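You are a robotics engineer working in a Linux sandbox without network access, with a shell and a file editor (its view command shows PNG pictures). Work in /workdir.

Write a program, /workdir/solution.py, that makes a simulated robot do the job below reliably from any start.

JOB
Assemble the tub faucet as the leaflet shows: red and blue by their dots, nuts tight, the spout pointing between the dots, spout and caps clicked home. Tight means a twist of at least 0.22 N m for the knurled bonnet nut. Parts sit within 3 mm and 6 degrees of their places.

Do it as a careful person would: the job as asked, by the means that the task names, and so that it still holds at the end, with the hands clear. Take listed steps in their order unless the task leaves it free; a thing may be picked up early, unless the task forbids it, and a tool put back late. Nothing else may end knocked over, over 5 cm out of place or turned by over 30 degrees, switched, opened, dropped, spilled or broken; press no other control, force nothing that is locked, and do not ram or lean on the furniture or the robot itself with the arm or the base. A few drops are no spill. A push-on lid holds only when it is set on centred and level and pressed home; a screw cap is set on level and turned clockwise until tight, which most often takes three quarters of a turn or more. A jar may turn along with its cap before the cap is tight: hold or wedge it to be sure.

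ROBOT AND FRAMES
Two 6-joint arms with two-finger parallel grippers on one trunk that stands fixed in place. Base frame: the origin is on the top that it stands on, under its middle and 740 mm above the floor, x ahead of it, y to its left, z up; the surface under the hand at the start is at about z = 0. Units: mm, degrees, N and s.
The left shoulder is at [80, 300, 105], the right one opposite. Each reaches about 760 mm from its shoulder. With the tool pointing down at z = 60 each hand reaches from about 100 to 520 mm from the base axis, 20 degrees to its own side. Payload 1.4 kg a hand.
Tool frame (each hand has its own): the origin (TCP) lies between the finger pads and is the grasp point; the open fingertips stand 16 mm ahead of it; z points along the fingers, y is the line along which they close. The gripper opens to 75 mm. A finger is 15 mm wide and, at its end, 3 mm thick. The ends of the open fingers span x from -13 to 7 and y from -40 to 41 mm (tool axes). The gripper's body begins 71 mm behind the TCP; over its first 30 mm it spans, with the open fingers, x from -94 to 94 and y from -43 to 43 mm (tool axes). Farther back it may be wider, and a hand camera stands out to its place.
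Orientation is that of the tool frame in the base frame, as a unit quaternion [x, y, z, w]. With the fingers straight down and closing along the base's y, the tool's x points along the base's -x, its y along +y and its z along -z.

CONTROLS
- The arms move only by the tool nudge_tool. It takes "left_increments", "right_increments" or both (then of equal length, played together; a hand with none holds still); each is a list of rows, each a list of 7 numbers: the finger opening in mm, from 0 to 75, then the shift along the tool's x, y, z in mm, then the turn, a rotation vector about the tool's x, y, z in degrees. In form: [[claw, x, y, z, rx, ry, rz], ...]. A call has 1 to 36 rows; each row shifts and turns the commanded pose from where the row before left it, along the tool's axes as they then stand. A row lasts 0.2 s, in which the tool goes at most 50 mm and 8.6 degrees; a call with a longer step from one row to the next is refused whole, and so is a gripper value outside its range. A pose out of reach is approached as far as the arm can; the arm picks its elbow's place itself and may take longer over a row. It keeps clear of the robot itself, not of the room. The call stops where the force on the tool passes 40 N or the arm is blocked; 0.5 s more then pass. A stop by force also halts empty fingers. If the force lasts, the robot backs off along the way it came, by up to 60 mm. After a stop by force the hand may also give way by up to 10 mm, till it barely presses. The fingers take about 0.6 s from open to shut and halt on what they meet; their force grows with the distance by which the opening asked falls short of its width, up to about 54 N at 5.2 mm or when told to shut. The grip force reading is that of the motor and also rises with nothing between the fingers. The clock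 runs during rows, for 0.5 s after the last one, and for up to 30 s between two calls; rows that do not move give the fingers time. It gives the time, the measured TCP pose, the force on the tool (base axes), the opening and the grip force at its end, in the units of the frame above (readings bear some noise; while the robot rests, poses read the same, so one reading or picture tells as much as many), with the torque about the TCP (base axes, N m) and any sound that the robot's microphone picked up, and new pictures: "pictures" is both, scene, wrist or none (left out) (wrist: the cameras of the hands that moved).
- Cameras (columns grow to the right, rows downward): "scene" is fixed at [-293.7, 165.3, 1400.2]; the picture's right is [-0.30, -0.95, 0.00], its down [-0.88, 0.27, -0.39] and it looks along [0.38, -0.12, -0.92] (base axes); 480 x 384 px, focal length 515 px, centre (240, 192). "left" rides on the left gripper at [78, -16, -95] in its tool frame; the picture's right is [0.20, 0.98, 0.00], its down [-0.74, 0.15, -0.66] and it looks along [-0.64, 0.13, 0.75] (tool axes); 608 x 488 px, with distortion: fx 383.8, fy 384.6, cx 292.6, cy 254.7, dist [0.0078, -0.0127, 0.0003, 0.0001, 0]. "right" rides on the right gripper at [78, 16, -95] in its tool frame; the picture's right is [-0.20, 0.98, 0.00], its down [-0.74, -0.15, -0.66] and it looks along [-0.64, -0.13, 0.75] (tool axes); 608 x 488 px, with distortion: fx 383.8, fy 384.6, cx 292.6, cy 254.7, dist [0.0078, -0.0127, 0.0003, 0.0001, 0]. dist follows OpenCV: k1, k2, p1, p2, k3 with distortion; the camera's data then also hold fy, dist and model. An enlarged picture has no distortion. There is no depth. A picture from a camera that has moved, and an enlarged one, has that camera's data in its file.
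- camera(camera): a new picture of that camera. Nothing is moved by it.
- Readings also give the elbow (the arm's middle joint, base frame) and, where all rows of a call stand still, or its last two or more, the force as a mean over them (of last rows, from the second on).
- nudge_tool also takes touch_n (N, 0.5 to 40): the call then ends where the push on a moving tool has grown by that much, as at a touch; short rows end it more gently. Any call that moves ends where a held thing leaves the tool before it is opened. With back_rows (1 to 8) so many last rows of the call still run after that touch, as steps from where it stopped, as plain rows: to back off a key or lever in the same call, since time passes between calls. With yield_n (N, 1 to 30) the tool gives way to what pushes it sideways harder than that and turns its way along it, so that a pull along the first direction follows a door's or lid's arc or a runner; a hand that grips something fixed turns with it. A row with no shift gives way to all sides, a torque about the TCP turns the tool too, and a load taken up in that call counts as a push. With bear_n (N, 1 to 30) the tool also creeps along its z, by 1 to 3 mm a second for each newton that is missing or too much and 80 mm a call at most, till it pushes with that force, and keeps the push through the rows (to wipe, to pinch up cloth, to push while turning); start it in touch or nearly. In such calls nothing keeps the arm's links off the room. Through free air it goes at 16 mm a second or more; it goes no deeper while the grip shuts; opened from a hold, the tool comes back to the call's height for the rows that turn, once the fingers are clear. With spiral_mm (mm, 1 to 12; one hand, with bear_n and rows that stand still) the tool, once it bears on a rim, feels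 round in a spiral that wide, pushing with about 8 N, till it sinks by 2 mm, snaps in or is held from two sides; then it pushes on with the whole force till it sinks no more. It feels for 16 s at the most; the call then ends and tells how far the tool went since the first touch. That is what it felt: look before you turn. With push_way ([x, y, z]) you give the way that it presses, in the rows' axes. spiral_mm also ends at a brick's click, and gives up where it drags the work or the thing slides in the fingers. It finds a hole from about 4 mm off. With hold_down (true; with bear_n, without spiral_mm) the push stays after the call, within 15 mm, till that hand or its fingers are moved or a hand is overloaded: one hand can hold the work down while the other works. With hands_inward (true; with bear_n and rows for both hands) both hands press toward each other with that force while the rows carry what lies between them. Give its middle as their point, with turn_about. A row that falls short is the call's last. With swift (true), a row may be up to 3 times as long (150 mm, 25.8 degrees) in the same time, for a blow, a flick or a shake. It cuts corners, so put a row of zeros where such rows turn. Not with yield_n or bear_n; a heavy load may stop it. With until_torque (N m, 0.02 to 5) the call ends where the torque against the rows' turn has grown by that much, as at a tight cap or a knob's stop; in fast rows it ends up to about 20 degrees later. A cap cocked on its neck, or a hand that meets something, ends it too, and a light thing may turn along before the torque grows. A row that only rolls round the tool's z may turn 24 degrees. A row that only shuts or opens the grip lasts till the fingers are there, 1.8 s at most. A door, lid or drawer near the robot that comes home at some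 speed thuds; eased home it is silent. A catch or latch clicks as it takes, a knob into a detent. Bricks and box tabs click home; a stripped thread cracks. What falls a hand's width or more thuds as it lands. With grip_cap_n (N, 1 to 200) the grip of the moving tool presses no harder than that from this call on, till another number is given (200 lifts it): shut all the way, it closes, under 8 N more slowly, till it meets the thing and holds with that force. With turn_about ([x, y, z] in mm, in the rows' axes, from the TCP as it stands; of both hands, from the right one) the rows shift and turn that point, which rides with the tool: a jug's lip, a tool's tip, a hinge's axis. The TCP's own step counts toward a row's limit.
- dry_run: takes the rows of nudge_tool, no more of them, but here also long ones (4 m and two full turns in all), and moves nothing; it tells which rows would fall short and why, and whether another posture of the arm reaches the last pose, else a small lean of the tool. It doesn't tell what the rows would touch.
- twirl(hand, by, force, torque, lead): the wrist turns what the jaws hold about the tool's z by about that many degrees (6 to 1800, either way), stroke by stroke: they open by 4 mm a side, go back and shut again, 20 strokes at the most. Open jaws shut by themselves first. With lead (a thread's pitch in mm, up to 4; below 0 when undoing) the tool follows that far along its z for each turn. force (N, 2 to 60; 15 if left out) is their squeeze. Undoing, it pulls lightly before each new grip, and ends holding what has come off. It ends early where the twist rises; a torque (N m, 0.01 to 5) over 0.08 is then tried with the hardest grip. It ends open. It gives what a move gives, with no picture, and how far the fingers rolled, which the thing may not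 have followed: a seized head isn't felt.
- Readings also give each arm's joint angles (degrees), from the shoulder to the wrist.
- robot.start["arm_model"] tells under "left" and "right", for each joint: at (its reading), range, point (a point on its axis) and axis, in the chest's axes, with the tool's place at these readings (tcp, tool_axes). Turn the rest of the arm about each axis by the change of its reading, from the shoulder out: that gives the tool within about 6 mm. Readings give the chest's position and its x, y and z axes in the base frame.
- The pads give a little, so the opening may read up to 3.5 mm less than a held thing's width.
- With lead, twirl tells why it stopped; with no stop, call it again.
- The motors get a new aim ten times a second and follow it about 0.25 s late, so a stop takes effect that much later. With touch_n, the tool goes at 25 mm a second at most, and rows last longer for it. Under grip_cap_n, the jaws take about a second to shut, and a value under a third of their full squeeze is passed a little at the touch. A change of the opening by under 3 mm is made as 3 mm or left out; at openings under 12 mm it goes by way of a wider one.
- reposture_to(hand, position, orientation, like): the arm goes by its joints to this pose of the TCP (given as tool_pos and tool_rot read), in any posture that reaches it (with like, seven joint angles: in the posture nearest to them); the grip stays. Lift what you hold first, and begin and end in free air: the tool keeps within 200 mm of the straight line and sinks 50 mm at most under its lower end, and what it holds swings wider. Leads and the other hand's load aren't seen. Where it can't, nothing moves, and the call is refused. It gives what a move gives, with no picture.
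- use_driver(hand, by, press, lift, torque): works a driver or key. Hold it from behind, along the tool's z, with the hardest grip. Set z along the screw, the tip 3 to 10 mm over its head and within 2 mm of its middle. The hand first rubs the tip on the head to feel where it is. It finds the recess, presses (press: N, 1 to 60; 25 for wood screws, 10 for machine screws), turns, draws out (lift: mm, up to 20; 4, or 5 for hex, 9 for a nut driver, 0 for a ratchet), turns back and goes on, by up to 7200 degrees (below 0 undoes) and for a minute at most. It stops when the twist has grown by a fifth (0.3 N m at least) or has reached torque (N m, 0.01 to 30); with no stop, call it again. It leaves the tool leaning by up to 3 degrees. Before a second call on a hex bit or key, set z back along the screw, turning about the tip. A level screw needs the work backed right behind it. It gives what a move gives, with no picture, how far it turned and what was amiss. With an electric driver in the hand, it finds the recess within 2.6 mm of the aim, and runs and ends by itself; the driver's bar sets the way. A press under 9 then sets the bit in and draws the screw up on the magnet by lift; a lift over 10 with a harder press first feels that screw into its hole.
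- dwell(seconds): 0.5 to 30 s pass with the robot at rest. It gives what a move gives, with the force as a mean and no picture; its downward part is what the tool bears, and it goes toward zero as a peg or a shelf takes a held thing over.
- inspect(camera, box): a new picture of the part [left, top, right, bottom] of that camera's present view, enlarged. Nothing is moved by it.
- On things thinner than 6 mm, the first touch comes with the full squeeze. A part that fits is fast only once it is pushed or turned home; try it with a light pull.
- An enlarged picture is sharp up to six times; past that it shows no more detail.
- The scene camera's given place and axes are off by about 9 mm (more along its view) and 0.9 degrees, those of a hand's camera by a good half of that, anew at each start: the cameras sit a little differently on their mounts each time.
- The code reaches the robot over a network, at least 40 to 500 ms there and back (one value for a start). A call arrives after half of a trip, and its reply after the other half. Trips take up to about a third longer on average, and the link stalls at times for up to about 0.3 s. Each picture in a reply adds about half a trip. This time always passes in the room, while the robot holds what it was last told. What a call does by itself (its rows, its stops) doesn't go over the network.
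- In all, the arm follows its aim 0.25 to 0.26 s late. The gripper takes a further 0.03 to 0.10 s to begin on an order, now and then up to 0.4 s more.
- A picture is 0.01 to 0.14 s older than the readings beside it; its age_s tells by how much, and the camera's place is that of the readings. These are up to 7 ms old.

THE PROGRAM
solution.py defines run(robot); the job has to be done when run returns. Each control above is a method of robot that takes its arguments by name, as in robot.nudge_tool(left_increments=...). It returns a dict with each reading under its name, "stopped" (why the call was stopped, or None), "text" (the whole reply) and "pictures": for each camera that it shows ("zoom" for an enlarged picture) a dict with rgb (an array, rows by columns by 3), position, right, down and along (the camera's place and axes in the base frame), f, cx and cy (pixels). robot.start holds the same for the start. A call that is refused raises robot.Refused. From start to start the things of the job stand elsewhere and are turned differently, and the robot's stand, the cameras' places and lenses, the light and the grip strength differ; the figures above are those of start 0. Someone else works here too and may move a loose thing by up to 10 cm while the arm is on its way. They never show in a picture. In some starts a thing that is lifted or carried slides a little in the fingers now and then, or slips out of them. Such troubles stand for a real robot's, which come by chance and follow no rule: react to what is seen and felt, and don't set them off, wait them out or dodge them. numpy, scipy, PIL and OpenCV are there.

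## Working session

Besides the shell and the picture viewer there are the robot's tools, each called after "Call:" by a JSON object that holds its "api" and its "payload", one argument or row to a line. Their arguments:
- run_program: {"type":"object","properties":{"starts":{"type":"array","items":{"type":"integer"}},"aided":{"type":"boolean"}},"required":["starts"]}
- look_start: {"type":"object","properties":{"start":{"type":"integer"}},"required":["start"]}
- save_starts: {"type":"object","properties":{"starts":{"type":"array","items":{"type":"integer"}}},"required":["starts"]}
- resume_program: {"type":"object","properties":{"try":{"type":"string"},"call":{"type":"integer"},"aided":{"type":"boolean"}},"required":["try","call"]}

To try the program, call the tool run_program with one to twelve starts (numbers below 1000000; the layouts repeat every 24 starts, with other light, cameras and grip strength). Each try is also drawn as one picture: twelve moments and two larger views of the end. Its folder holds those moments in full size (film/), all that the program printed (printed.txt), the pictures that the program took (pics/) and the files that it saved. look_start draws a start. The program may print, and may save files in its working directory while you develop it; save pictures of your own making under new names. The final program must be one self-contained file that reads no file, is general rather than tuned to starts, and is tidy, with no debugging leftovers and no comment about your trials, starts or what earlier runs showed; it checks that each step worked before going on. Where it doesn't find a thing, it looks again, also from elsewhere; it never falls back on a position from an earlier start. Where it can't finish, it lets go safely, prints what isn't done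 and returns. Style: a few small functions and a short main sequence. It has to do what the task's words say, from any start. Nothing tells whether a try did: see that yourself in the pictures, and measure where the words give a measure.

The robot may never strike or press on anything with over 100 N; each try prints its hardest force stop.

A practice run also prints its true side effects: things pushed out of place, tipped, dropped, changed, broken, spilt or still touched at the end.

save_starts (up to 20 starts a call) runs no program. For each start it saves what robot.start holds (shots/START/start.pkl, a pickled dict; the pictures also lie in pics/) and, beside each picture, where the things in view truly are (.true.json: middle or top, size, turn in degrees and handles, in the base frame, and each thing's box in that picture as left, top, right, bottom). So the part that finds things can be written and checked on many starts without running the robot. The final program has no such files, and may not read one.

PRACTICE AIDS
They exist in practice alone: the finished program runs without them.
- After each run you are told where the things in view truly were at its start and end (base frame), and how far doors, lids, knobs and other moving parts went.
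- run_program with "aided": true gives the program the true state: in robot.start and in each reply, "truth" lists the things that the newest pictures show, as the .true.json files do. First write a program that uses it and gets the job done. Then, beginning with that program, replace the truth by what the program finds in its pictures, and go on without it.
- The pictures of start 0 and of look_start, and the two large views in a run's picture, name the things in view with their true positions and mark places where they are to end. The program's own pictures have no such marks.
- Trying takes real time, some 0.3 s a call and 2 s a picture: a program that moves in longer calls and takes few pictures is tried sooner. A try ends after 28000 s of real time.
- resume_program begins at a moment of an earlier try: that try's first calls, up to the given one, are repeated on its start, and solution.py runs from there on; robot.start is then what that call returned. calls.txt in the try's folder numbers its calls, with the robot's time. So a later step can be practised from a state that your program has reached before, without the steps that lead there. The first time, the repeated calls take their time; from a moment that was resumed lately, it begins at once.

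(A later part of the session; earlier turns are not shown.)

```bash
cd /workdir && cat src/35_find.py src/40_room.py
```

```text
# ---------------------------------------------------------------- finding the things

CELL = 3.0
TABLE = np.stack(np.meshgrid(np.arange(-30, 900, CELL), np.arange(-810, 810, CELL), indexing="ij"), -1)
HUES = ("green", "red", "blue", "warm", "grey", "dark")
CHROME = ("grey", "dark", "warm")
# For each round part: its radius, its height, the height at which it is looked for, and its hues.
KINDS = {"cartridge": (11, 81, 18, ()), "nut": (20, 22, 18, ("warm",)), "cover": (26, 41, 39, CHROME),
         "knob": (22.5, 36, 18, ("grey",)), "cap": (9, 14, 9, ()), "flange": (27, 11, 9, CHROME),
         "button": (8.5, 17, 9, ("dark",))}
TILTS = {"knob": (0, 45, 70, 90, 114, 146, 180), "flange": (0,)}  # at which a part can rest, if not at every quarter turn
BOARDS = {"plate": (360, 110, DECK), "holder": (190, 175, BOARD)}
LEAFLET = (420, 60, 310)


class Thing:
    """A thing of the job. Its pose is that of the middle of its underside, and None while it is held or lost."""

    def __init__(self, kind, colour=None):
        self.kind, self.colour, self.shape = kind, colour, SHAPES[kind]
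        self.name = f"{colour} {kind}" if colour else kind
        self.pose, self.hold, self.last, self.rated, self.turned = None, None, None, 0.0, 0.0
        self.mounted = self.clicked = self.doubted = self.suspect = self.covered = self.fallen = False
        if kind in KINDS:
            self.radius, self.height, self.level, hues_of_kind = KINDS[kind]
            self.hues, self.centre = hues_of_kind or (colour,), (12.5 if kind == "cartridge" else self.height / 2) * UP

    def lose(self, pose):
        self.pose, self.mounted, self.last = None, False, pose


def middle(pose):
    return apply(pose, (0, 0, 10))


def is_near(pose, goal, reach=40.0):
    return norm((pose - goal)[:2, 3]) < reach


def is_tipped(pose):
    return pose[2, 2] < 0.9


def around(place, reach):
    return norm(TABLE - place[:2], axis=-1) < reach


def best(entries):
    return max(entries, key=lambda entry: entry[0])


def tints(rgb):
    """Redness, blueness and brightness, as logarithms."""
    logs = np.log(np.asarray(rgb, np.float32) + 6)
    return logs - logs[..., 1:2] * np.float32([1, 0, 1])


def table_tint(views):
    """The commonest colour at the table's height."""
    spots = np.insert(TABLE[40:200:6, 100:440:6], 2, 0.0, -1)
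    seen = np.vstack([tints(view.sample(pixels)[view.shows(pixels)]) for view in views for pixels in [view.project(spots)]])
    tint = np.median(seen, 0)
    for reach in (0.3, 0.15, 0.08):
        tint = np.median(seen[norm((seen - tint)[:, ::2], axis=1) < reach], 0)
    return tint


def hues(view):
    """For each pixel, the number of its hue, counted from 1; 0 where the hand is."""
    red, bright, blue = np.moveaxis(tints(cv2.GaussianBlur(view.rgb, (0, 0), 0.7)) - view.arm.tint, -1, 0)
    tests = [~view.room, (red > 0.75) & (blue > -0.25), (blue > 0.55) & (red < 0.15), (blue < -0.22) | (red - blue > 0.22),
             (red + blue > 0.16) & (bright < -0.45), red + blue > 0.16]
    return np.select(tests, [0, 2, 3, 4, 6, 5], 1).astype(np.uint8)


def hue_shares(views, height, unseen=0.05):
    """For each cell of a level plane, the share of the views that see each hue there."""
    votes = np.zeros((len(HUES) + 1,) + TABLE.shape[:2], np.float32)
    for view in views:
        cells = np.array([[0, CELL, TABLE[0, 0, 0]], [CELL, 0, TABLE[0, 0, 1]], [0, 0, height], [0, 0, 1]])
        warp = view.lens @ (inv(view.pose) @ cells)[:3]
        seen = cv2.warpPerspective(view.hues, warp, TABLE.shape[1::-1], flags=cv2.INTER_NEAREST | cv2.WARP_INVERSE_MAP)
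        depth = warp[2, 0] * np.arange(TABLE.shape[1]) + warp[2, 1] * np.arange(TABLE.shape[0])[:, None] + warp[2, 2]
        weight = (depth > 50) * (300 / np.maximum(depth, 200)) ** 2
        for hue in range(1, len(votes)):
            votes[hue] += weight * (seen == hue)
    return dict(zip(HUES, votes[1:] / (votes.sum(0) + unseen)))


def nearest_views(views, place, count=7):
    showing = [view for view in views if view.shows(view.project(place))]
    return sorted(showing, key=lambda view: norm(view.eye - place))[:count]


def hue_match(thing, pose, views):
    """The share of the part's surface that has the right hue in the views."""
    shape, right, seen = thing.shape[::3], 0, 3
    if thing.hues == CHROME:
        heights = apply(pose, shape[:, :3])[:, 2]
        shape = shape[heights > heights.max() - 4]
    allowed = np.tile(np.isin(("hand",) + HUES, thing.hues), (len(shape), 1))
    if thing.kind == "cartridge":
        allowed[shape[:, 2] > 26] = np.isin(("hand",) + HUES, "warm")
    for view in views:
        pixels = view.project(apply(pose, shape[:, :3]))
        facing = (unit(apply(inv(pose), view.eye) - shape[:, :3]) * shape[:, 9:12]).sum(1) > 0.3
        shown = np.flatnonzero(facing & view.shows(pixels))
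        column, row = pixels[shown].round().astype(int).T
        right, seen = right + allowed[shown, view.hues[row, column]].sum(), seen + len(shown)
    return right / seen


def peaks(score, count, least):
    spots = np.argwhere((score == ndimage.maximum_filter(score, 9)) & (score > least))
    return sorted(map(tuple, spots), key=lambda spot: -score[spot])[:count]


def contrast(inner, outer, inside, outside):
    """How much of one map lies inside a stencil, times how much of another lies around it."""
    means = [cv2.filter2D(share, -1, np.float32(area / area.sum())) for share, area in ((inner, inside), (outer, outside))]
    return means[0] * means[1]


def stencil(reach):
    steps = np.arange(-int(reach / CELL), int(reach / CELL) + 1) * CELL
    return np.stack(np.meshgrid(steps, steps, indexing="ij"), -1)


def resting(thing, place, heading, tilt):
    """The pose of a part that rests with its centre over a place, its top tilted toward a heading."""
    tipped = spin(1, tilt) @ shift(-thing.centre)
    return shift(place - underside(thing, tipped) * UP) @ spin(2, heading) @ tipped


def underside(thing, pose):
    return apply(pose, thing.shape[:, :3])[:, 2].min()


def settle(thing, pose, views, reaches=(6.0, 4.0, 2.5, 1.5, 1.0), freedom=None):
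    """Fits a thing that is at rest; returns how well it fits the better half of the views, and its pose."""
    turns, ratings = thing.kind not in KINDS or is_tipped(pose), []
    pose, _ = fit(thing.shape, pose, views, freedom or (6, 6, 0.8, 0, 0, 4 * turns), reaches, shift(middle(pose)))
    for view in views:
        seen, agreement = fit(thing.shape, pose, [view], (1.5, 1.5, 0, 0, 0, 0), (2.5, 1.5, 1.0), view.pose)
        ratings.append(rating(agreement) * (hue_match(thing, seen, [view]) if thing.kind in KINDS else 1))
    return np.mean(sorted(ratings + [0.0])[(len(ratings) + 1) // 2:]), pose


def sightings(thing, shares, views, allowed):
    """The places where a round part may be, each as (how well it fits, pose)."""
    share = sum(shares[hue] for hue in thing.hues)
    far = norm(stencil(thing.radius + 14), axis=-1)
    score = contrast(share, shares["green"] + 0.3 * (1 - share), far < thing.radius - 2, far > thing.radius + 3)
    found = []
    for spot in peaks(score * allowed, 7, 0.2):
        place = np.r_[TABLE[spot], 0]
        poses, near = [shift(place)], nearest_views(views, place + thing.level * UP)
        if thing.kind == "cartridge":
            poses.append(max(resting(thing, place, np.arange(0, 360, 8), 90), key=lambda pose: hue_match(thing, pose, near[:4])))
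        elif thing.pose is None and thing.last is not None:
            poses += [resting(thing, place, 0, 180), *resting(thing, place, np.arange(0, 180, 30), 90)]
        found += [settle(thing, pose, near) for pose in poses]
    return found


def find_board(thing, views, allowed):
    """The pose of the plate or of the spout's holder: a warm rectangle with the table around it."""
    size, found = BOARDS[thing.kind], []
    cells, shares = stencil(norm(size[:2]) / 2 + 20), hue_shares(views, size[2])
    warm = shares["warm"] * allowed
    for heading in range(0, 180, 5):
        beyond = (abs(cells @ spin(2, heading)[:2, :2]) - np.array(size[:2]) / 2).max(-1)
        score = contrast(warm, 1 - 0.7 * warm - 0.3 * shares["grey"], beyond < 0, abs(beyond - 10) < 8)
        found.append((score.max(), heading, TABLE[np.unravel_index(score.argmax(), score.shape)]))
    _, heading, place = best(found)
    near = nearest_views(views, np.r_[place, 30], 10)
    poses = [shift((*place, 0)) @ spin(2, heading + turn) for turn in range(0, 360, 180 if thing.kind == "plate" else 90)]
    return best([settle(thing, pose, near, (12, 9, 6, 4, 2.5, 1.5, 1.0)) for pose in poses])


def jiggled(poses, count, reach, dice):
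    """Variations of poses of the spout: shifted by about this many millimetres and turned by as many degrees."""
    steps = shift(reach * dice.normal(size=(count, 3)))
    steps[:, :3, :3] = Rotation.from_rotvec(reach * dice.normal(size=(count, 3)), degrees=True).as_matrix()
    return poses[..., None, :, :] @ shift(SPOUT_CENTRE) @ steps @ shift(-SPOUT_CENTRE)


def chrome_poses(views, allowed, count=30):
    """Poses in which the spout would fill a part of the room that looks like chrome from all sides."""
    levels, dice = np.arange(0, 186, 2 * CELL), np.random.default_rng(0)
    chrome = np.stack([(shares["grey"] + shares["dark"]) ** 2 * allowed for z in levels for shares in [hue_shares(views, z, 1.0)]], -1)
    chrome = ndimage.gaussian_filter(chrome, (1.5, 1.5, 0.8))
    chrome = np.pad(chrome - ndimage.grey_opening(chrome, (23, 23, 1)), 1)
    chrome[..., :3] = -0.3
    cell, corner = CELL * np.array([1, 1, 2]), np.r_[TABLE[0, 0], 0]
    spine = np.vstack([np.outer((8, 22), UP), on_arch(np.linspace(0, ARCH_END - 4, 13))[:, :3, 3]])

    def filled(poses):
        tops = apply(poses, spine) + (6 + 10 * abs(poses[..., 2:3, :1])) * UP
        cells = np.clip(((tops - corner) / cell + 1.5).astype(int), 0, np.array(chrome.shape) - 1)
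        return chrome[tuple(np.moveaxis(cells, -1, 0))].mean(-1) - (tops[..., 2].min(-1) > 105)

    poses = shift(corner + cell * (dice.choice(np.argwhere(chrome >= 0.5 * chrome.max()), 60000) - 1))
    poses[:, :3, :3] = Rotation.from_quat(dice.normal(size=(len(poses), 4))).as_matrix()
    poses = poses @ shift(-spine[7])
    for kept, reach in ((600, 10), (600, 7), (600, 5), (400, 3), (400, 2)):
        poses = jiggled(poses[np.argsort(-filled(poses))[:kept]], 80, reach, dice)
        poses = poses[np.arange(kept), filled(poses).argmax(1)]
    chosen = []
    for pose in poses[np.argsort(-filled(poses))]:
        if all(norm(apply(pose - other, spine), axis=1).mean() > 14 for other in chosen):
            chosen.append(pose)
    return chosen[:count]


def settle_fallen(spout, guesses, views):
    """Fits a spout that may lie in any way; its arch also fits when slid along itself or end for end, so that is tried too."""
    def fitted(poses, reaches=(11, 8, 6, 4, 2.5, 1.5, 1)):
        return sorted([settle(spout, pose, views, reaches, [8] * 6) for pose in poses], key=lambda found: -found[0])

    slides = (spin(0, 62 + np.arange(-30, 31, 10))[:, None] @ spin(1, [0, 180]) @ spin(0, -62)).reshape(-1, 4, 4)
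    first = fitted(np.vstack([pose @ shift(ARCH_MIDDLE) @ slides @ inv(shift(ARCH_MIDDLE)) for _, pose in fitted(guesses)[:2]]))[0]
    return best([first] + fitted(jiggled(first[1], 24, 4, np.random.default_rng(0)), (5, 3.5, 2.5, 1.5, 1)))


def dot_redness(plate, views):
    """How much redder than blue the plate's two dots are."""
    redness = []
    for dot in apply(plate, [(x, DOTS, DECK) for x in (-VALVE, VALVE)]):
        seen = np.array([tints(view.sample(view.project([[dot]])))[0, 0] - view.arm.tint for view in nearest_views(views, dot)])
        redness.append(np.median(seen[:, 0] - seen[:, 2]) if len(seen) else 0.0)
    return redness


def table_top(views):
    """The cells that lie on the table."""
    patches = ndimage.label(hue_shares(views, 0)["green"] > 0.6)[0]
    cells = np.argwhere(np.bincount(patches[patches > 0])[patches] > 3000)
    return cv2.fillConvexPoly(np.zeros(TABLE.shape[:2], np.uint8), cv2.convexHull(cells[:, ::-1].astype(np.int32)), 1) > 0


def leaflet_pose(spots):
    """The foot of the leaflet's face and how wide it may be, from the plane that most raised spots lie in."""
    high = spots[spots[:, 2] > DECK + 15]
    a, b, c = high[np.random.default_rng(0).integers(len(high), size=(3, 300))]
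    normals = unit(np.cross(b - a, c - a) + 1e-9)
    sheet = high[max(abs(((high - a[:, None]) * normals[:, None]).sum(-1)) < 4, key=np.sum)]
    normal = np.linalg.svd(sheet - sheet.mean(0), full_matrices=False)[2][2]
    normal *= np.sign(normal[2])
    face = shift(sheet.mean(0)) @ spin(2, np.degrees(np.arctan2(normal[0], -normal[1]))) @ spin(0, -np.degrees(np.arcsin(normal[2])))
    first, last = np.sort(apply(inv(face), sheet)[:, 0])[[2, -3]]
    return face @ shift(((first + last) / 2, 0, -face[2, 3] / face[2, 2])), max(2 * LEAFLET[0] - (last - first), LEAFLET[0])
# ---------------------------------------------------------------- the room that the arms move in


def block(pose, size, radius=0.0):
    """A box that stands on a pose, with its sides padded by a radius."""
    return inv(pose @ shift((0, 0, size[2] / 2))), np.array(size) / 2, radius


def drum(pose, radius, height):
    return block(pose, (0, 0, height), radius)


def on_arch(bend):
    return shift(ARCH_MIDDLE) @ spin(0, bend) @ shift((0, ARCH_RADIUS, 0))


def spout_solids(pose):
    pieces = [block(pose @ on_arch(bend) @ shift((0, 0, -16)), (*np.multiply(ribbon(np.radians(bend)), 2), 32))
              for bend in np.linspace(14, 142, 6)]
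    return pieces + [drum(pose, 20, 37), drum(pose @ shift((*PIN, 105)), 3, 16)]


def deck(pose):
    return block(pose @ shift(FEET * UP), BOARDS["plate"] - FEET * UP)


def solids(thing):
    pose = thing.pose
    if thing.kind == "plate":
        valves = [drum(pose @ shift((x, 0, FEET)), 15.6, RIM - FEET) for x in (-VALVE, VALVE)]
        feet = [block(pose @ shift((x, 0, 0)), (44, 110, FEET)) for x in (-158, 158)]
        return valves + feet + [deck(pose), drum(pose @ shift((*POST, FEET)), 10, POST_TOP - FEET)]
    if thing.kind == "holder":
        return [block(pose, BOARDS["holder"]), block(pose @ shift((0, -70, 0)), (56, 34, 87)), drum(pose @ shift(SEAT), 10, 28)]
    if thing.kind == "spout":
        return spout_solids(pose)
    if thing.kind == "cartridge":
        return [drum(pose, 11, 25), drum(pose, 4, 81)]
    return [drum(pose, thing.radius, thing.height)]


FOOTINGS = [drum(np.eye(4), 50, 60), drum(shift((15, 0, 0)) @ spin(1, -18), 25, 900)] + [
    part for base in BASE.values() for part in (drum(shift(base), 42, 140), block(shift(base), (74, 204, 10)))]
# Rods round the trunk and the arms' feet, each given by its two ends and its radius.
GUARDED = [(np.zeros(3), 22 * UP, 56), (np.array([49, 0, 0]), np.array([-133, 0, 400]), 17)] + [
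    rod for base in BASE.values() for rod in ((base + (7, -81, 40), base + (7, 81, 40), 34), (base, base + 139 * UP, 44))]
# Balls round the arm: the link that carries each, its place there and its radius.
LIMBS = ((2, (0, 0, -130), 42), (2, (0, 0, 0), 50), (3, (0, 0, -190), 45), (3, (0, 0, -125), 42), (3, (0, 0, -60), 42),
         (3, (0, 0, 0), 48), (4, (0, 0, 0), 40), (4, (-60, 0, 0), 47))
HOUSING = np.array([(-44, 0, -95, 32), (-44, 0, -130, 32), (0, 0, -120, 16), (40, -8, -120, 16), (82, -16, -105, 26)], float)


def hand_balls(hand, opening):
    """Points on the fingers and balls round the gripper and its camera, as rows of a place and a radius."""
    points = [(x, y, -64, 4) for x in np.linspace(-90, 3, 5) for y in np.linspace(-40, 40, 5)]
    for z, rear in ((16, -3), (8, -8), (-2, -14), (-14, -25), (-28, -40), (-40, -66), (-52, -94)):
        across = np.linspace(rear, 7, int((7 - rear) / 22) + 2)
        points += [(x, side * (opening / 2 + y), z, 0) for x in across for side in (-1, 1) for y in (0, 9.5 - 0.41 * z)]
    return np.vstack([points, HOUSING * [1, np.sign(BASE[hand][1]), 1, 1]])


def distance(solid, points):
    frame, half, radius = solid
    x, y, z = np.moveaxis(abs(apply(frame, points)) - half, -1, 0)
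    flat = np.hypot(np.maximum(x, 0), np.maximum(y, 0)) + np.minimum(np.maximum(x, y), 0) - radius
    return np.hypot(np.maximum(flat, 0), np.maximum(z, 0)) + np.minimum(np.maximum(flat, z), 0)


def arm_balls(arm, q, balls):
    """Where the balls of the hand, then those of the arm, are in these postures; their radii; the upper arm."""
    frames = [arm.footing @ frame for frame in chain(arm.hand, q + arm.offsets + FLEX * gravity_torque(arm.hand, q))]
    limbs = [apply(frames[link], [place]) for link, place, _ in LIMBS]
    radii = np.r_[balls[:, 3], [radius for _, _, radius in LIMBS]]
    return np.concatenate([apply(frames[6], balls[:, :3])] + limbs, -2), radii, drum(frames[2] @ shift((0, 0, -264)), 28, 264)


def clearance(arm, q, balls, blocks, most=30.0, floor=0.0):
    """How far the arm keeps off the table, the blocks and itself in each of these postures."""
    points, radii, upper_arm = arm_balls(arm, q, balls)
    gaps = np.minimum(points[..., 2] - floor, most + radii)
    gaps[:, :len(balls)] = np.minimum(gaps[:, :len(balls)], distance(upper_arm, points[:, :len(balls)]))
    low, high = points.min(0) - radii[:, None] - most, points.max(0) + radii[:, None] + most
    for solid in blocks:
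        near = distance(solid, (low + high) / 2) < norm(high - low, axis=1) / 2
        if near.any():
            gaps[:, near] = np.minimum(gaps[:, near], distance(solid, points[:, near]))
    return (gaps - radii).min(1)


def elbow_room(arm, q, opening):
    """How far the hand keeps off the places round the robot itself where it refuses to go."""
    frames, side = chain(arm.hand, q), np.sign(BASE[arm.hand][1])
    half = np.array([(-2, opening / 2 + 14, 5, 11), (-75, 45, -62, 25), (-12, 38, -57, 32)])
    balls = np.vstack([half, half * [1, -1, 1, 1], (84, -18 * side, -108, 21)])
    points, gaps = apply(frames[6], balls[:, :3]), []
    shoulder, elbow = frames[1][:, None, :3, 3], frames[2][:, None, :3, 3]
    for a, b, radius in GUARDED + [(shoulder, shoulder + UP, 48), (shoulder, elbow, 35)]:
        share = np.clip(((points - a) * (b - a)).sum(-1) / ((b - a) ** 2).sum(-1), 0, 1)
        gaps.append(norm(points - a - share[..., None] * (b - a), axis=-1) - radius - balls[:, 3])
    return np.min(gaps, (0, 2))


def arm_blocks(arm, q):
    """What an arm in this posture puts in the other one's way."""
    points, radii, upper_arm = arm_balls(arm, q, np.array([(-35, 0, -30, 55), (-44, 0, -85, 70), (70, 0, -108, 45)], float))
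    load = spout_solids(arm.tcp() @ arm.held.hold) if arm.holds_spout() else []
    return load + [(*upper_arm[:2], 45)] + [drum(shift(point - r * UP), r + 10, 2 * r) for point, r in zip(points, radii)]


def stopovers(arm, ends):
    """Postures that may serve on a way between two others: above and behind both ends, and at random between them."""
    poses = arm.pose_at(ends)
    nodes = [arm.joints_for(lifted) for rise in (30, 60, 100) for lifted in
             (shift(rise * UP) @ poses, poses @ shift(-rise * UP), shift(rise * UP) @ poses @ spin(1, -rise / 4))]
    nodes += [ends + np.array(way) * rise for rise in (8, 18, 32) for way in ((0, -1, 0, 0, 0, 0), (0, -1, 0.7, 0, 0, 0))]
    dice = np.random.default_rng(int(abs(ends).sum() * 1000))
    between = ends[0] + dice.uniform(-0.2, 1.2, (150, 1)) * (ends[1] - ends[0]) + [0, -16, -3, -4, 0, 0]
    nodes = np.vstack(nodes + [between + dice.normal(size=(150, 6)) * [14, 12, 14, 14, 10, 25]])
    return nodes[(slack(nodes) > 0) & (nodes[:, 2] < max(130, *ends[:, 2]))]


def escape(arm, q, balls, blocks):
    """Postures that lead in small steps from a cramped one up into free air."""
    dice, nodes = np.random.default_rng(0), [q]
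    for stride in np.linspace(1, 3, 12):
        tried = np.clip(nodes[-1] + dice.uniform(-stride, stride, (200, 6)) * [2, 2, 2, 3, 3, 5], LOWEST + 1, HIGHEST - 1)
        room = np.minimum(clearance(arm, tried, balls, blocks), elbow_room(arm, tried, arm.opening))
        nodes.append(tried[(room + 0.05 * forward(arm.hand, tried)[:, 2, 3]).argmax()])
    return nodes[1:]


def shortest(nodes, passable):
    """The shortest chain of passable legs from the first node to the second, or None."""
    lengths, checked = norm((nodes[:, None] - nodes) * [1, 1, 1, 0.5, 0.4, 0.2], axis=2) + 12, set()
    for _ in range(300):
        far, before = dijkstra(lengths, indices=0, return_predecessors=True)
        if np.isinf(far[1]):
            return None
        legs = [(before[1], 1)]
        while legs[0][0]:
            legs.insert(0, (before[legs[0][0]], legs[0][0]))
        for leg in legs:
            if leg not in checked and not passable(*nodes[list(leg)]):
                lengths[leg] = lengths[leg[::-1]] = 0
                break
            checked.add(leg)
        else:
            return [nodes[end] for _, end in legs]


def route(arm, goal, balls, blocks):
    """Postures by way of which the arm gets to a goal; it keeps the further off things the further it is from both ends."""
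    ends = np.array([arm.q, goal])
    room, places = clearance(arm, ends, balls, blocks) - 2.5, forward(arm.hand, ends)[:, :3, 3]
    own = min(elbow_room(arm, ends, arm.opening).min() - 3, 12)

    def free(q):
        away = norm(forward(arm.hand, q)[:, None, :3, 3] - places, axis=2)
        gaps = clearance(arm, q, balls, blocks, floor=np.clip(2 * growth * (away.min(1, keepdims=True) - 70), 0, 60))
        wanted = np.minimum((room + growth * np.maximum(away - grace, 0)).min(1), margin)
        return (gaps > wanted) & (elbow_room(arm, q, arm.opening) > own)

    def passable(start, end):
        return free(np.linspace(start, end, 3 * arm.count(start, end) + 4)).all()

    for margin, growth, grace in ((24, 0.25, 0), (20, 0.25, 55), (10, 0.1, 90), (3, 0.05, 120)):
        if passable(*ends):
            return [goal]
        nodes = np.vstack([escape(arm, end, balls, blocks) for end in ends if grace] + [stopovers(arm, ends)])
        way = shortest(np.vstack([ends, nodes[free(nodes)][:60 + grace // 3]]), passable)
        if way:
            return way
    arm.barred.append(goal)
    raise Trouble(f"the {arm.hand} arm finds no free way")
```

```bash
cd /workdir && cat src/45_plan.py src/50_moves.py src/60_hands.py
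```

```text
# ---------------------------------------------------------------- choosing arm and grip

# For each loose part: its width in the fingers, the height at which it is held, and how far that lies from their tips.
HOLDS = {"cartridge": (8, 44, 6), "nut": (39, 13, 8), "cover": (50, 22, 8), "knob": (44, 19, 11), "cap": (17, 7.5, 4),
         "flange": (53, 6, 4), "button": (16, 8, 5), "spout": (37, 0, 11)}
LEANS = np.array([0, 8, 16, 24, 32, 42, 52, 60, 68, 76, 88, -10, -20, -32, -45, -58, -74, -88.0])
BENDS = np.array([12, 25, 40, 55, 70, 90, 105, 118, 130])
HEADINGS = spin(2, np.arange(0, 360, 12.0))
SPOTS = np.array(list(itertools.product(range(130, 520, 20), range(-440, 441, 20), [0.0])))


def gap_for(thing):
    return min(75.0, HOLDS[thing.kind][0] + 24.0)


def is_gripped(arm, thing):
    return 7 < arm.width < 46 if thing.kind == "spout" else abs(arm.width - HOLDS[thing.kind][0]) < 4.5


def rise_over(thing):
    """How far the hand rises with a part that it has taken."""
    return {"cartridge": 60.0, "spout": 38.0}.get(thing.kind, 50.0)


def pads_for(thing):
    """The place between the fingers at which a part is held."""
    return shift((2, 0, 16 - HOLDS[thing.kind][2]))


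def spout_grips(spout):
    """Grips across the width of the spout's arch and, for one that has fallen, across its thickness and its socket."""
    width, _, tips = HOLDS["spout"]
    places = [(shift(on_arch(bend)[:3, 3]) @ spin(2, 90), max(bend - 100, 0) ** 2 / 30) for bend in BENDS]
    places += [(place, 0) for place in (shift(24 * UP), *on_arch(BENDS[:5])) if spout.fallen]
    poses = np.array([place @ spin(2, side) @ spin(1, 180 - LEANS) @ shift((tips - 16) * UP) for place, _ in places for side in (0, 180)])
    costs = np.repeat([cost for _, cost in places], 2)[:, None] + (LEANS / (60 if spout.fallen else 20)) ** 2
    balls = hand_balls("left", width + 8)
    gaps = [distance(solid, apply(poses, balls[:, :3])) - balls[:, 3] for solid in spout_solids(np.eye(4))]
    free = np.min(gaps, (0, 3)) > 2.4
    return poses[free][:, None], costs[free]


def grips(thing):
    """The ways to hold a part as tool poses in its frame, and their costs; within a row only the heading differs."""
    if thing.kind == "spout":
        return spout_grips(thing)
    (_, height, tips), costs = HOLDS[thing.kind], (LEANS / 20) ** 2
    leaning = spin(1, 180 - LEANS) @ inv(pads_for(thing))
    if thing.kind == "cartridge":
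        rows = [(z, k) for z in (35, height, 58, 73) for k in range(len(LEANS)) if z in (height, 58) or abs(LEANS[k]) > 40]
        return np.array([HEADINGS @ shift(z * UP) @ leaning[k] for z, k in rows]), np.array([costs[k] + abs(z - height) / 10 for z, k in rows])
    lowest = 2 + tips * np.cos(np.radians(LEANS)) + 5 * np.sin(np.radians(abs(LEANS)))
    return HEADINGS @ (shift(np.maximum(height, lowest)[:, None] * UP) @ leaning)[:, None], costs * (1 + 3 * (lowest > height + 1.5))


def leverage(thing, poses):
    """What it costs to push a part home with these grips; the spout tips unless it is held by its sides and near its post."""
    if thing.kind != "spout":
        return 0.0
    ahead = -apply(poses, [(0, 0, 5)])[..., 0, 1]
    return np.where((ahead < 55) & (abs(poses[..., 0, 1]) > 0.7), (ahead / 14) ** 2, np.inf)


def upward(poses):
    return UP


def slanting(poses):
    return UP - poses[..., :3, 2] * [1, 1, 0]


def sideways(poses):
    return 0.25 * UP - unit(poses[..., :3, 2] * [1, 1, 0] + 1e-6 * UP)


def exit_for(thing, pose):
    """The rule for the direction in which the tool comes to a part at this pose and leaves it."""
    if thing.kind == "spout" and not is_tipped(pose) or underside(thing, pose) > 30:
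        return upward
    return sideways if thing.covered else slanting


def backed_off(poses, rise, way_out=upward):
    return shift(rise * way_out(poses)) @ poses


def effort(arm, poses, rise, opening, blocks, way_out=upward, leeway=0.0):
    """What it costs the arm to come down to each pose from this far above; infinite where it can't."""
    q = arm.joints_for(np.array([backed_off(poses.reshape(-1, 4, 4), up, way_out) for up in (0, 8, (8 + rise) / 2, rise)]))
    room, costs = slack(q).min(0), np.full(q.shape[1], np.inf)
    can = room > 0.5
    for barred in arm.barred:
        can &= abs((q - barred) * [1, 1, 1, 1, 1, 0.4]).max(-1).min(0) > 4
    if can.any():
        blocks = blocks + arm_blocks(arm.other, arm.other.q if arm.other.holds_spout() else arm.other.parked)
        gaps = clearance(arm, q[:, can].reshape(-1, 6), hand_balls(arm.hand, opening), blocks, 14.0).reshape(4, -1)
        gap, own = np.minimum(gaps[0] + 8, gaps[1:].min(0)), elbow_room(arm, q[:, can].reshape(-1, 6), opening).reshape(4, -1).min(0)
        strain = np.maximum(45 - q[:, can, 2].min(0), 0) ** 2 / 50 + np.maximum(q[0, can, 2] - 130, 0) / 4 + (q[0, can, 5] / 110) ** 2
        squeeze = np.maximum(10 - gap, 0) ** 2 / 3 + np.maximum(8 - room[can], 0) ** 2 / 8 + np.maximum(22 - own, 0) ** 2 / 16
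        costs[can] = np.where((gaps[0] + leeway > 0.3) & (gap + leeway > 1.5) & (own > -8), strain + squeeze, np.inf)
    return costs.reshape(poses.shape[:-2])


def rests(bench, thing, goal):
    """Where a part can be set down and taken anew: bare places for a round one, its post at any heading for the spout."""
    blocks = bench.blocks(thing)
    if thing.kind == "spout":
        poses, points = goal @ HEADINGS, thing.shape[thing.shape[:, 2] > 45, :3][::20]
        return poses[np.min([distance(solid, apply(poses, points)) for solid in blocks], (0, 2)) > 12]
    gap = np.min([distance(solid, SPOTS + z * UP) for solid in bench.blocks() for z in (5, 60)], 0)
    inland = ndimage.binary_erosion(bench.table, iterations=20)[tuple(((SPOTS[:, :2] - TABLE[0, 0]) // CELL).astype(int).T)]
    reaches = np.array([norm(SPOTS - base, axis=1) for base in BASE.values()])
    chosen = []
    for far, count in ((reaches.max(0) - 420, 6), (abs(reaches[0] - 290), 8), (abs(reaches[1] - 290), 10)):
        for k in np.argsort(np.maximum(far, 0) + 3 * np.maximum(85 - gap, 0)):
            if gap[k] > 45 and inland[k] and len(chosen) < count and all(norm(SPOTS[k] - spot) > 50 for spot in chosen):
                chosen.append(SPOTS[k])
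    return shift(np.reshape(chosen, (-1, 3)))


def tilted_rests(bench, thing, spots):
    """Poses and costs for a held part that can't be stood upright: so that it falls onto its foot, or on its side for a better grip."""
    headings, (x, y) = np.arange(0, 360, 15.0), inv(thing.hold)[:2, 1]
    places = apply(resting(thing, spots[:, None], headings, 90), [HOLDS[thing.kind][1] * UP])
    next_grips = shift(places) @ spin(2, headings)[:, None] @ spin(1, 212) @ spin(2, [0, 180]) @ inv(pads_for(thing))
    onward = np.min([effort(arm, next_grips, rise_over(thing), gap_for(thing), bench.blocks(), slanting) for arm in bench.arms], (0, 3))
    costs = {tilt: np.full(onward.shape, tilt ** 2 / 60) for tilt in (8, 16, 24, 32)}
    costs.update({tilt: 20 + np.minimum(onward, 15) + (tilt - 90) ** 2 / 60 for tilt in (82, 90, 98, 106, 114)})
    poses = np.array([resting(thing, spots[:, None], headings, tilt) for tilt in costs]).reshape(-1, 1, 4, 4)
    return (poses @ spin(2, np.degrees(np.arctan2(x, y)) + np.array([0, 180]))).reshape(-1, 4, 4), np.repeat(list(costs.values()), 2)


def choices(bench, thing, goal, rise):
    """The ways to bring a part to a goal, cheapest first: their cost, the arm, its grip, and a rest on the way or None."""
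    (poses, costs), others = grips(thing), bench.blocks(thing)

    def efforts(pose, lift, loaded=True):
        blocks, way_out = others if loaded else bench.blocks(), exit_for(thing, pose)
        return np.array([effort(arm, pose @ poses, lift, gap_for(thing), blocks, way_out) for arm in bench.arms])

    taking = efforts(thing.pose, rise_over(thing), False) + costs[:, None]
    if thing.kind == "spout" and not thing.fallen:
        taking[np.isinf(efforts(upright(thing.pose), rise_over(thing)))] = np.inf
    last = efforts(goal, rise).min(2) + leverage(thing, poses[:, 0])
    after, via = last, np.full(last.shape, None)
    if (taking.min(2) + last).min() > 12:
        for rest in rests(bench, thing, goal):
            there = efforts(rest, rise_over(thing)).min(2)
            relayed = there + (there + costs + last).min() + 7
            for cell in zip(*np.nonzero(relayed < after)):
                via[cell] = rest
            after = np.minimum(after, relayed)
    total = taking + after[..., None]
    cells = zip(*np.unravel_index(np.argsort(total, None)[:np.isfinite(total).sum()], total.shape))
    return [(total[hand, row, k], bench.arms[hand], poses[row, k], via[hand, row]) for hand, row, k in cells]


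def odd_choices(bench, arm, thing, count=4000):
    """Grips for a part that has tipped over or is awkward to get at, found by varying the best ones at random."""
    dice, pads, height = np.random.default_rng(0), pads_for(thing), HOLDS[thing.kind][1]
    ways, spread = grips(thing)[0].reshape(-1, 4, 4), np.array([[6], [3], [0]])
    if is_tipped(thing.pose):
        places = HEADINGS @ shift(np.outer((0.75, 1, 1.3, 1.65)[:4 if thing.kind == "cartridge" else 2], height * UP))[:, None]
        ways = (places[:, :, None] @ spin(1, np.arange(0, 360, 10)) @ inv(pads)).reshape(-1, 4, 4)
        spread = np.array([[6], [10], [20 * (thing.kind == "cartridge")]])
    ways = ways[(thing.pose @ ways)[:, 2, 2] < -0.4]
    for leeway, share in ((12, 1.0), (6, 0.6), (2, 0.3), (0, 0.15)):
        heading, lean, skew = dice.normal(size=(3, count)) * spread * share
        ways = spin(2, heading) @ dice.choice(ways, count) @ pads @ spin(1, lean) @ spin(2, skew) @ inv(pads)
        poses, off_axis = thing.pose @ ways, np.degrees(np.arccos(np.clip(-ways[:, 2, 2], -1, 1)))
        costs = effort(arm, poses, rise_over(thing), gap_for(thing), bench.blocks(), exit_for(thing, thing.pose), leeway)
        costs += 10 + 16 * (1 + poses[:, 2, 2]) + np.maximum(off_axis - 50, 0) / 2
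        costs += np.where(abs(ways[:, 2, 1]) < 0.65, 12 * ways[:, 2, 1] ** 2, np.inf)
        kept = np.argsort(costs)[:min(100, np.isfinite(costs).sum())]
        ways = ways[kept]
        if not len(ways):
            break
    return [(cost, arm, way, None) for cost, way in zip(costs[kept], ways)]
# ---------------------------------------------------------------- moving soft joints with friction

FRICTION = np.array([0.52, 0.47, 0.42, 1.0, 1.2, 0.92])  # degrees by which a moving joint trails its aim
LOADED = np.array([0.0, 0.135, 0.13, 0.55, 0.3, 0.0])  # and more for each N m that it bears
SAG = np.array([0.0, 0.022, 0.045, -0.08, 0.0, 0.0])  # degrees by which it hangs below its aim for each N m
STIFFNESS = np.radians([80, 80, 80, 10, 10, 10])  # N m for each degree
SPOUT_WEIGHT = 2.8
SUBSETS = np.array(list(itertools.product((0, 1), repeat=6)))


def drag(arm, q, way):
    """By how much the aim must lead the joints if they are to move this way."""
    load, carried = gravity_torque(arm.hand, q), 0.0
    if arm.holds_spout():
        carried = gravity_torque(arm.hand, q, [(6, SPOUT_WEIGHT, apply(arm.held.hold, SPOUT_CENTRE))])
    return way * (FRICTION + LOADED * abs(load + carried)) - SAG * load - carried / STIFFNESS


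def follow(arm, path, **options):
    steps = np.diff(np.vstack([arm.q, path]), axis=0)
    way = np.clip(steps / 0.02, -1, 1) * (abs(path - arm.q).max(0) > 0.1)
    aims = path + drag(arm, path, way)
    play({arm: arm.through(aims) + [aims[-1]]}, **options)


def ease(arm, aim, rows=3):
    rows = max(rows, arm.count(arm.aim, aim))
    play({arm: list(np.linspace(arm.aim, aim, rows + 1)[1:]) + [aim]})


def glide(arm, pose, pace=6.0):
    """Moves the TCP along a straight line, by about so many millimetres in a row and slower at the end."""
    start = arm.tcp()
    step = step_between(start, pose)
    shares = np.linspace(0, 1, int(max(norm(step[:3]), 3 * norm(step[3:])) / pace) + 4)[1:]
    path = arm.joints_for(np.array([start @ twist(step * share) for share in 1 - (1 - shares) ** 1.4]))
    if slack(path).min() < -22:
        raise Trouble(f"a place is out of the {arm.hand} arm's reach")
    follow(arm, path)


def creep(arm, pose, point, height=1.0):
    """Takes one small step that brings a point of the tool to where this pose puts it; False if none would help.

    Each joint that moves adds an error of its own, so the fewest and finest joints that will do are chosen."""
    now = arm.tcp()
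    weights = np.array([2.0, 2.0, 1 / height, 60, 60, 30])
    miss = np.r_[apply(pose, point) - apply(now, point), Rotation.from_matrix(pose[:3, :3] @ now[:3, :3].T).as_rotvec()] * weights
    slopes = np.radians(jacobian(arm.hand, arm.q, apply(now, point))) * weights[:, None]
    steps = np.linalg.pinv(slopes * SUBSETS[:, None], 1e-6) @ miss * SUBSETS
    rest = arm.q + drag(arm, arm.q, 0)
    lead, wanted = arm.aim - rest, arm.q + drag(arm, arm.q, np.sign(steps)) - rest
    ready = lead * np.sign(steps) > 0.7 * abs(wanted)
    errors = SUBSETS * (np.where(ready, 0.11, 0.17) + 0.1 * abs(steps)) * norm(slopes, axis=0)
    pick = (norm(miss - steps @ slopes.T, axis=1) ** 2 + norm(errors, axis=1) ** 2 + 0.3 * SUBSETS.sum(1)).argmin()
    if pick:
        ease(arm, np.where(SUBSETS[pick], rest + steps[pick] + np.where(ready[pick], lead, 0.88 * wanted[pick]), arm.aim))
    return pick > 0


def trim(arm, pose, point, height=1.0, steps=6):
    """Creeps to a pose; joints that still stick after that are relieved, or they might jump later."""
    if all(creep(arm, pose, point, height) for _ in range(steps)):
        relax(arm)


def bear(arm, pose, point, push):
    """Aims beyond a pose, so that the tool gives this push (N) at a point once it is there."""
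    q = arm.joints_for(pose)
    torque = push / 1000 @ jacobian(arm.hand, q, apply(pose, point))[:3]
    ease(arm, q + torque / STIFFNESS + drag(arm, q, np.clip((q - arm.q) / 0.2, -1, 1)), 6)


def relax(arm):
    ease(arm, arm.q + drag(arm, arm.q, 0))


def grip(arm, opening, **options):
    arm.opening = opening
    play({arm: [arm.aim] * 3}, **options)


def travel(arm, goal, blocks):
    """Takes the hand and its load through free air to a posture."""
    if slack(goal) < -2:
        raise Trouble(f"a place is out of the {arm.hand} arm's reach")
    balls = hand_balls(arm.hand, max(arm.opening, arm.width))
    if arm.held:
        points = apply(arm.held.hold, arm.held.shape[::len(arm.held.shape) // 60, :3])
        balls = np.vstack([balls, np.insert(points, 3, 0.0, 1)])
    path = [arm.q]
    for end in route(arm, goal, balls, blocks + arm_blocks(arm.other, arm.other.q)):
        shares = np.linspace(0, np.pi, int((2.4 if arm.held else 1.7) * arm.count(path[-1], end)) + 4)[1:, None]
        path += list(path[-1] + (end - path[-1]) * (1 - np.cos(shares)) / 2)
    follow(arm, np.array(path[1:]))
    if abs(arm.q - goal).max() > 2.0:
        arm.resync(goal)
# ---------------------------------------------------------------- the bench, and looking at it

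OUTLOOKS = np.array([spin(2, side) @ spin(1, 180 - slope) @ spin(2, roll) @ shift(-far * UP) @ spin(0, -10)
                     for side in range(0, 360, 20) for slope in (12, 25, 38, 52, 64) for roll in range(0, 360, 30)
                     for far in (230, 290, 370, 470)])


class Bench:
    """What is known of the table, and the two arms that work on it."""

    def __init__(self, robot):
        self.robot, self.arms = robot, [Arm(robot, hand) for hand in BASE]
        self.arms[0].other, self.arms[1].other = self.arms[::-1]
        self.calibration = Calibration(self.arms)
        self.things = [Thing(kind, colour) for kind in ("cartridge", "nut", "cover", "knob", "cap") for colour in ("red", "blue")]
        self.things += [Thing(kind) for kind in ("flange", "spout", "button", "holder", "plate")]
        self.parts, (self.spout, _, self.holder, self.plate) = self.things[:-2], self.things[-4:]
        self.fixed, self.table, self.valves, self.eyes, self.doubt = list(FOOTINGS), None, {}, [np.zeros(3)], False

    def loose(self):
        return [thing for thing in self.parts if thing.kind in KINDS and not thing.mounted]

    def blocks(self, *without):
        return self.fixed + [solid for thing in self.things if thing not in without and thing.pose is not None
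                             for solid in solids(thing)]

    def bare(self, *without, under_deck=False):
        """The cells of the table on which nothing is known to stand."""
        cells, feet = np.insert(TABLE, 2, 8.0, -1), [drum(shift(place), 95, 20) for place in (*BASE.values(), (0, 0, 0))]
        plate = [] if self.plate in without or under_deck else [block(self.plate.pose, BOARDS["plate"])]
        return self.table & (np.min([distance(solid, cells) for solid in self.blocks(*without) + feet + plate], 0) > 0)


@contextlib.contextmanager
def keeping_off(bench, *blocks):
    """Keeps the arms out of these blocks for the time being."""
    fixed, bench.fixed = bench.fixed, bench.fixed + list(blocks)
    try:
        yield
    finally:
        bench.fixed = fixed


def park(bench, arm):
    if abs(arm.q - arm.parked).max() > 4:
        travel(arm, arm.parked, bench.blocks())


def go(bench, arm, pose):
    if not arm.other.holds_spout():
        park(bench, arm.other)
    travel(arm, arm.joints_for(pose), bench.blocks())


def look(arm, focus=None):
    """A picture of the hand's camera; with a focus, an enlarged one of that place."""
    view = arm.view(arm.robot.camera(camera=arm.hand)["pictures"][arm.hand])
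    if focus is not None:
        size = np.array(view.room.shape[::-1])
        corner = np.clip(view.project(focus) - size / 6, 0, size - size // 3).astype(int)
        view = arm.view(arm.robot.inspect(camera=arm.hand, box=np.r_[corner, corner + size // 3].tolist())["pictures"]["zoom"])
    view.hues = hues(view)
    return view


def looks_from(bench, arm, poses, focus=None):
    """Pictures from those of these tool poses that the arm gets to."""
    views = []
    for pose in poses:
        try:
            go(bench, arm, pose)
            views.append(look(arm, focus))
        except Trouble as trouble:
            print("a look is left out:", trouble)
    return views


def look_at(bench, place, count, far=230.0, slope=0.0, enlarged=False):
    """Pictures of a place from about this far and this far off the upright, from sides that have not been used yet."""
    eyes, busy = shift(place) @ OUTLOOKS, [arm for arm in bench.arms if arm.holds_spout()]
    lines, blocks = np.linspace(place, eyes[:, :3, 3], 25)[1:], bench.blocks()
    costs = abs(norm(eyes[:, :3, 3] - place, axis=1) - far) / 50 + 6 * abs(np.cos(np.radians(slope)) + eyes[:, 2, 2])
    costs += np.maximum(12 - distance(deck(bench.plate.pose), lines).min(0), 0) / 2 * (place[2] < FEET)
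    lines = lines[5::3]
    costs[np.min([distance(solid, lines) for solid in bench.fixed], (0, 1)) < 10] = np.inf
    for arm in busy:
        gaps = [norm(lines - ball[:3], axis=2) - ball[3] for ball in np.vstack([arm.body(), arm.fist()])]
        costs += np.maximum(30 - np.min(gaps, (0, 1)), 0) / 4
    options = []
    for arm in [arm for arm in bench.arms if arm not in busy]:
        poses = eyes @ inv(arm.mount)
        high = np.flatnonzero((apply(poses, [(0, 0, 16), (-94, 0, -55)])[..., 2].min(1) > 125) & np.isfinite(costs))
        totals = costs[high] + effort(arm, shift(-15 * UP) @ poses[high], 15, arm.opening, blocks)
        options.append((-totals.min(initial=np.inf), arm, high, totals))
    (_, arm, high, totals), chosen = best(options), []
    while len(chosen) < count and np.isfinite(totals).any():
        apart = norm(eyes[high, None, :3, 3] - np.array(bench.eyes), axis=2).min(1)
        chosen.append(high[(totals + 6 * np.exp(-apart / 80)).argmin()])
        bench.eyes.append(eyes[chosen[-1], :3, 3])
    return looks_from(bench, arm, eyes[chosen] @ inv(arm.mount), place if enlarged else None)


def study_plate(bench, arm, count=5):
    """Pictures of the plate from postures like those of the work, which differ as much as they can."""
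    places = shift(apply(bench.plate.pose, [(x, 0, z) for x in (-VALVE, 0, VALVE) for z in (115, 150)]))
    poses = (places[:, None, None] @ HEADINGS[::2, None] @ spin(1, [190, 175, 160, 140])).reshape(-1, 4, 4)
    poses = poses[effort(arm, poses, 10, arm.opening, bench.blocks()) < 2.5]
    postures, chosen = arm.joints_for(poses) * [1, 1, 1, 1, 1, 0.4], [0]
    while len(poses) and len(chosen) <= count:
        chosen.append(norm(postures[:, None] - postures[chosen], axis=2).min(1).argmax())
    return looks_from(bench, arm, poses[sorted(set(chosen[1:]), key=lambda k: postures[k, 5])])
```

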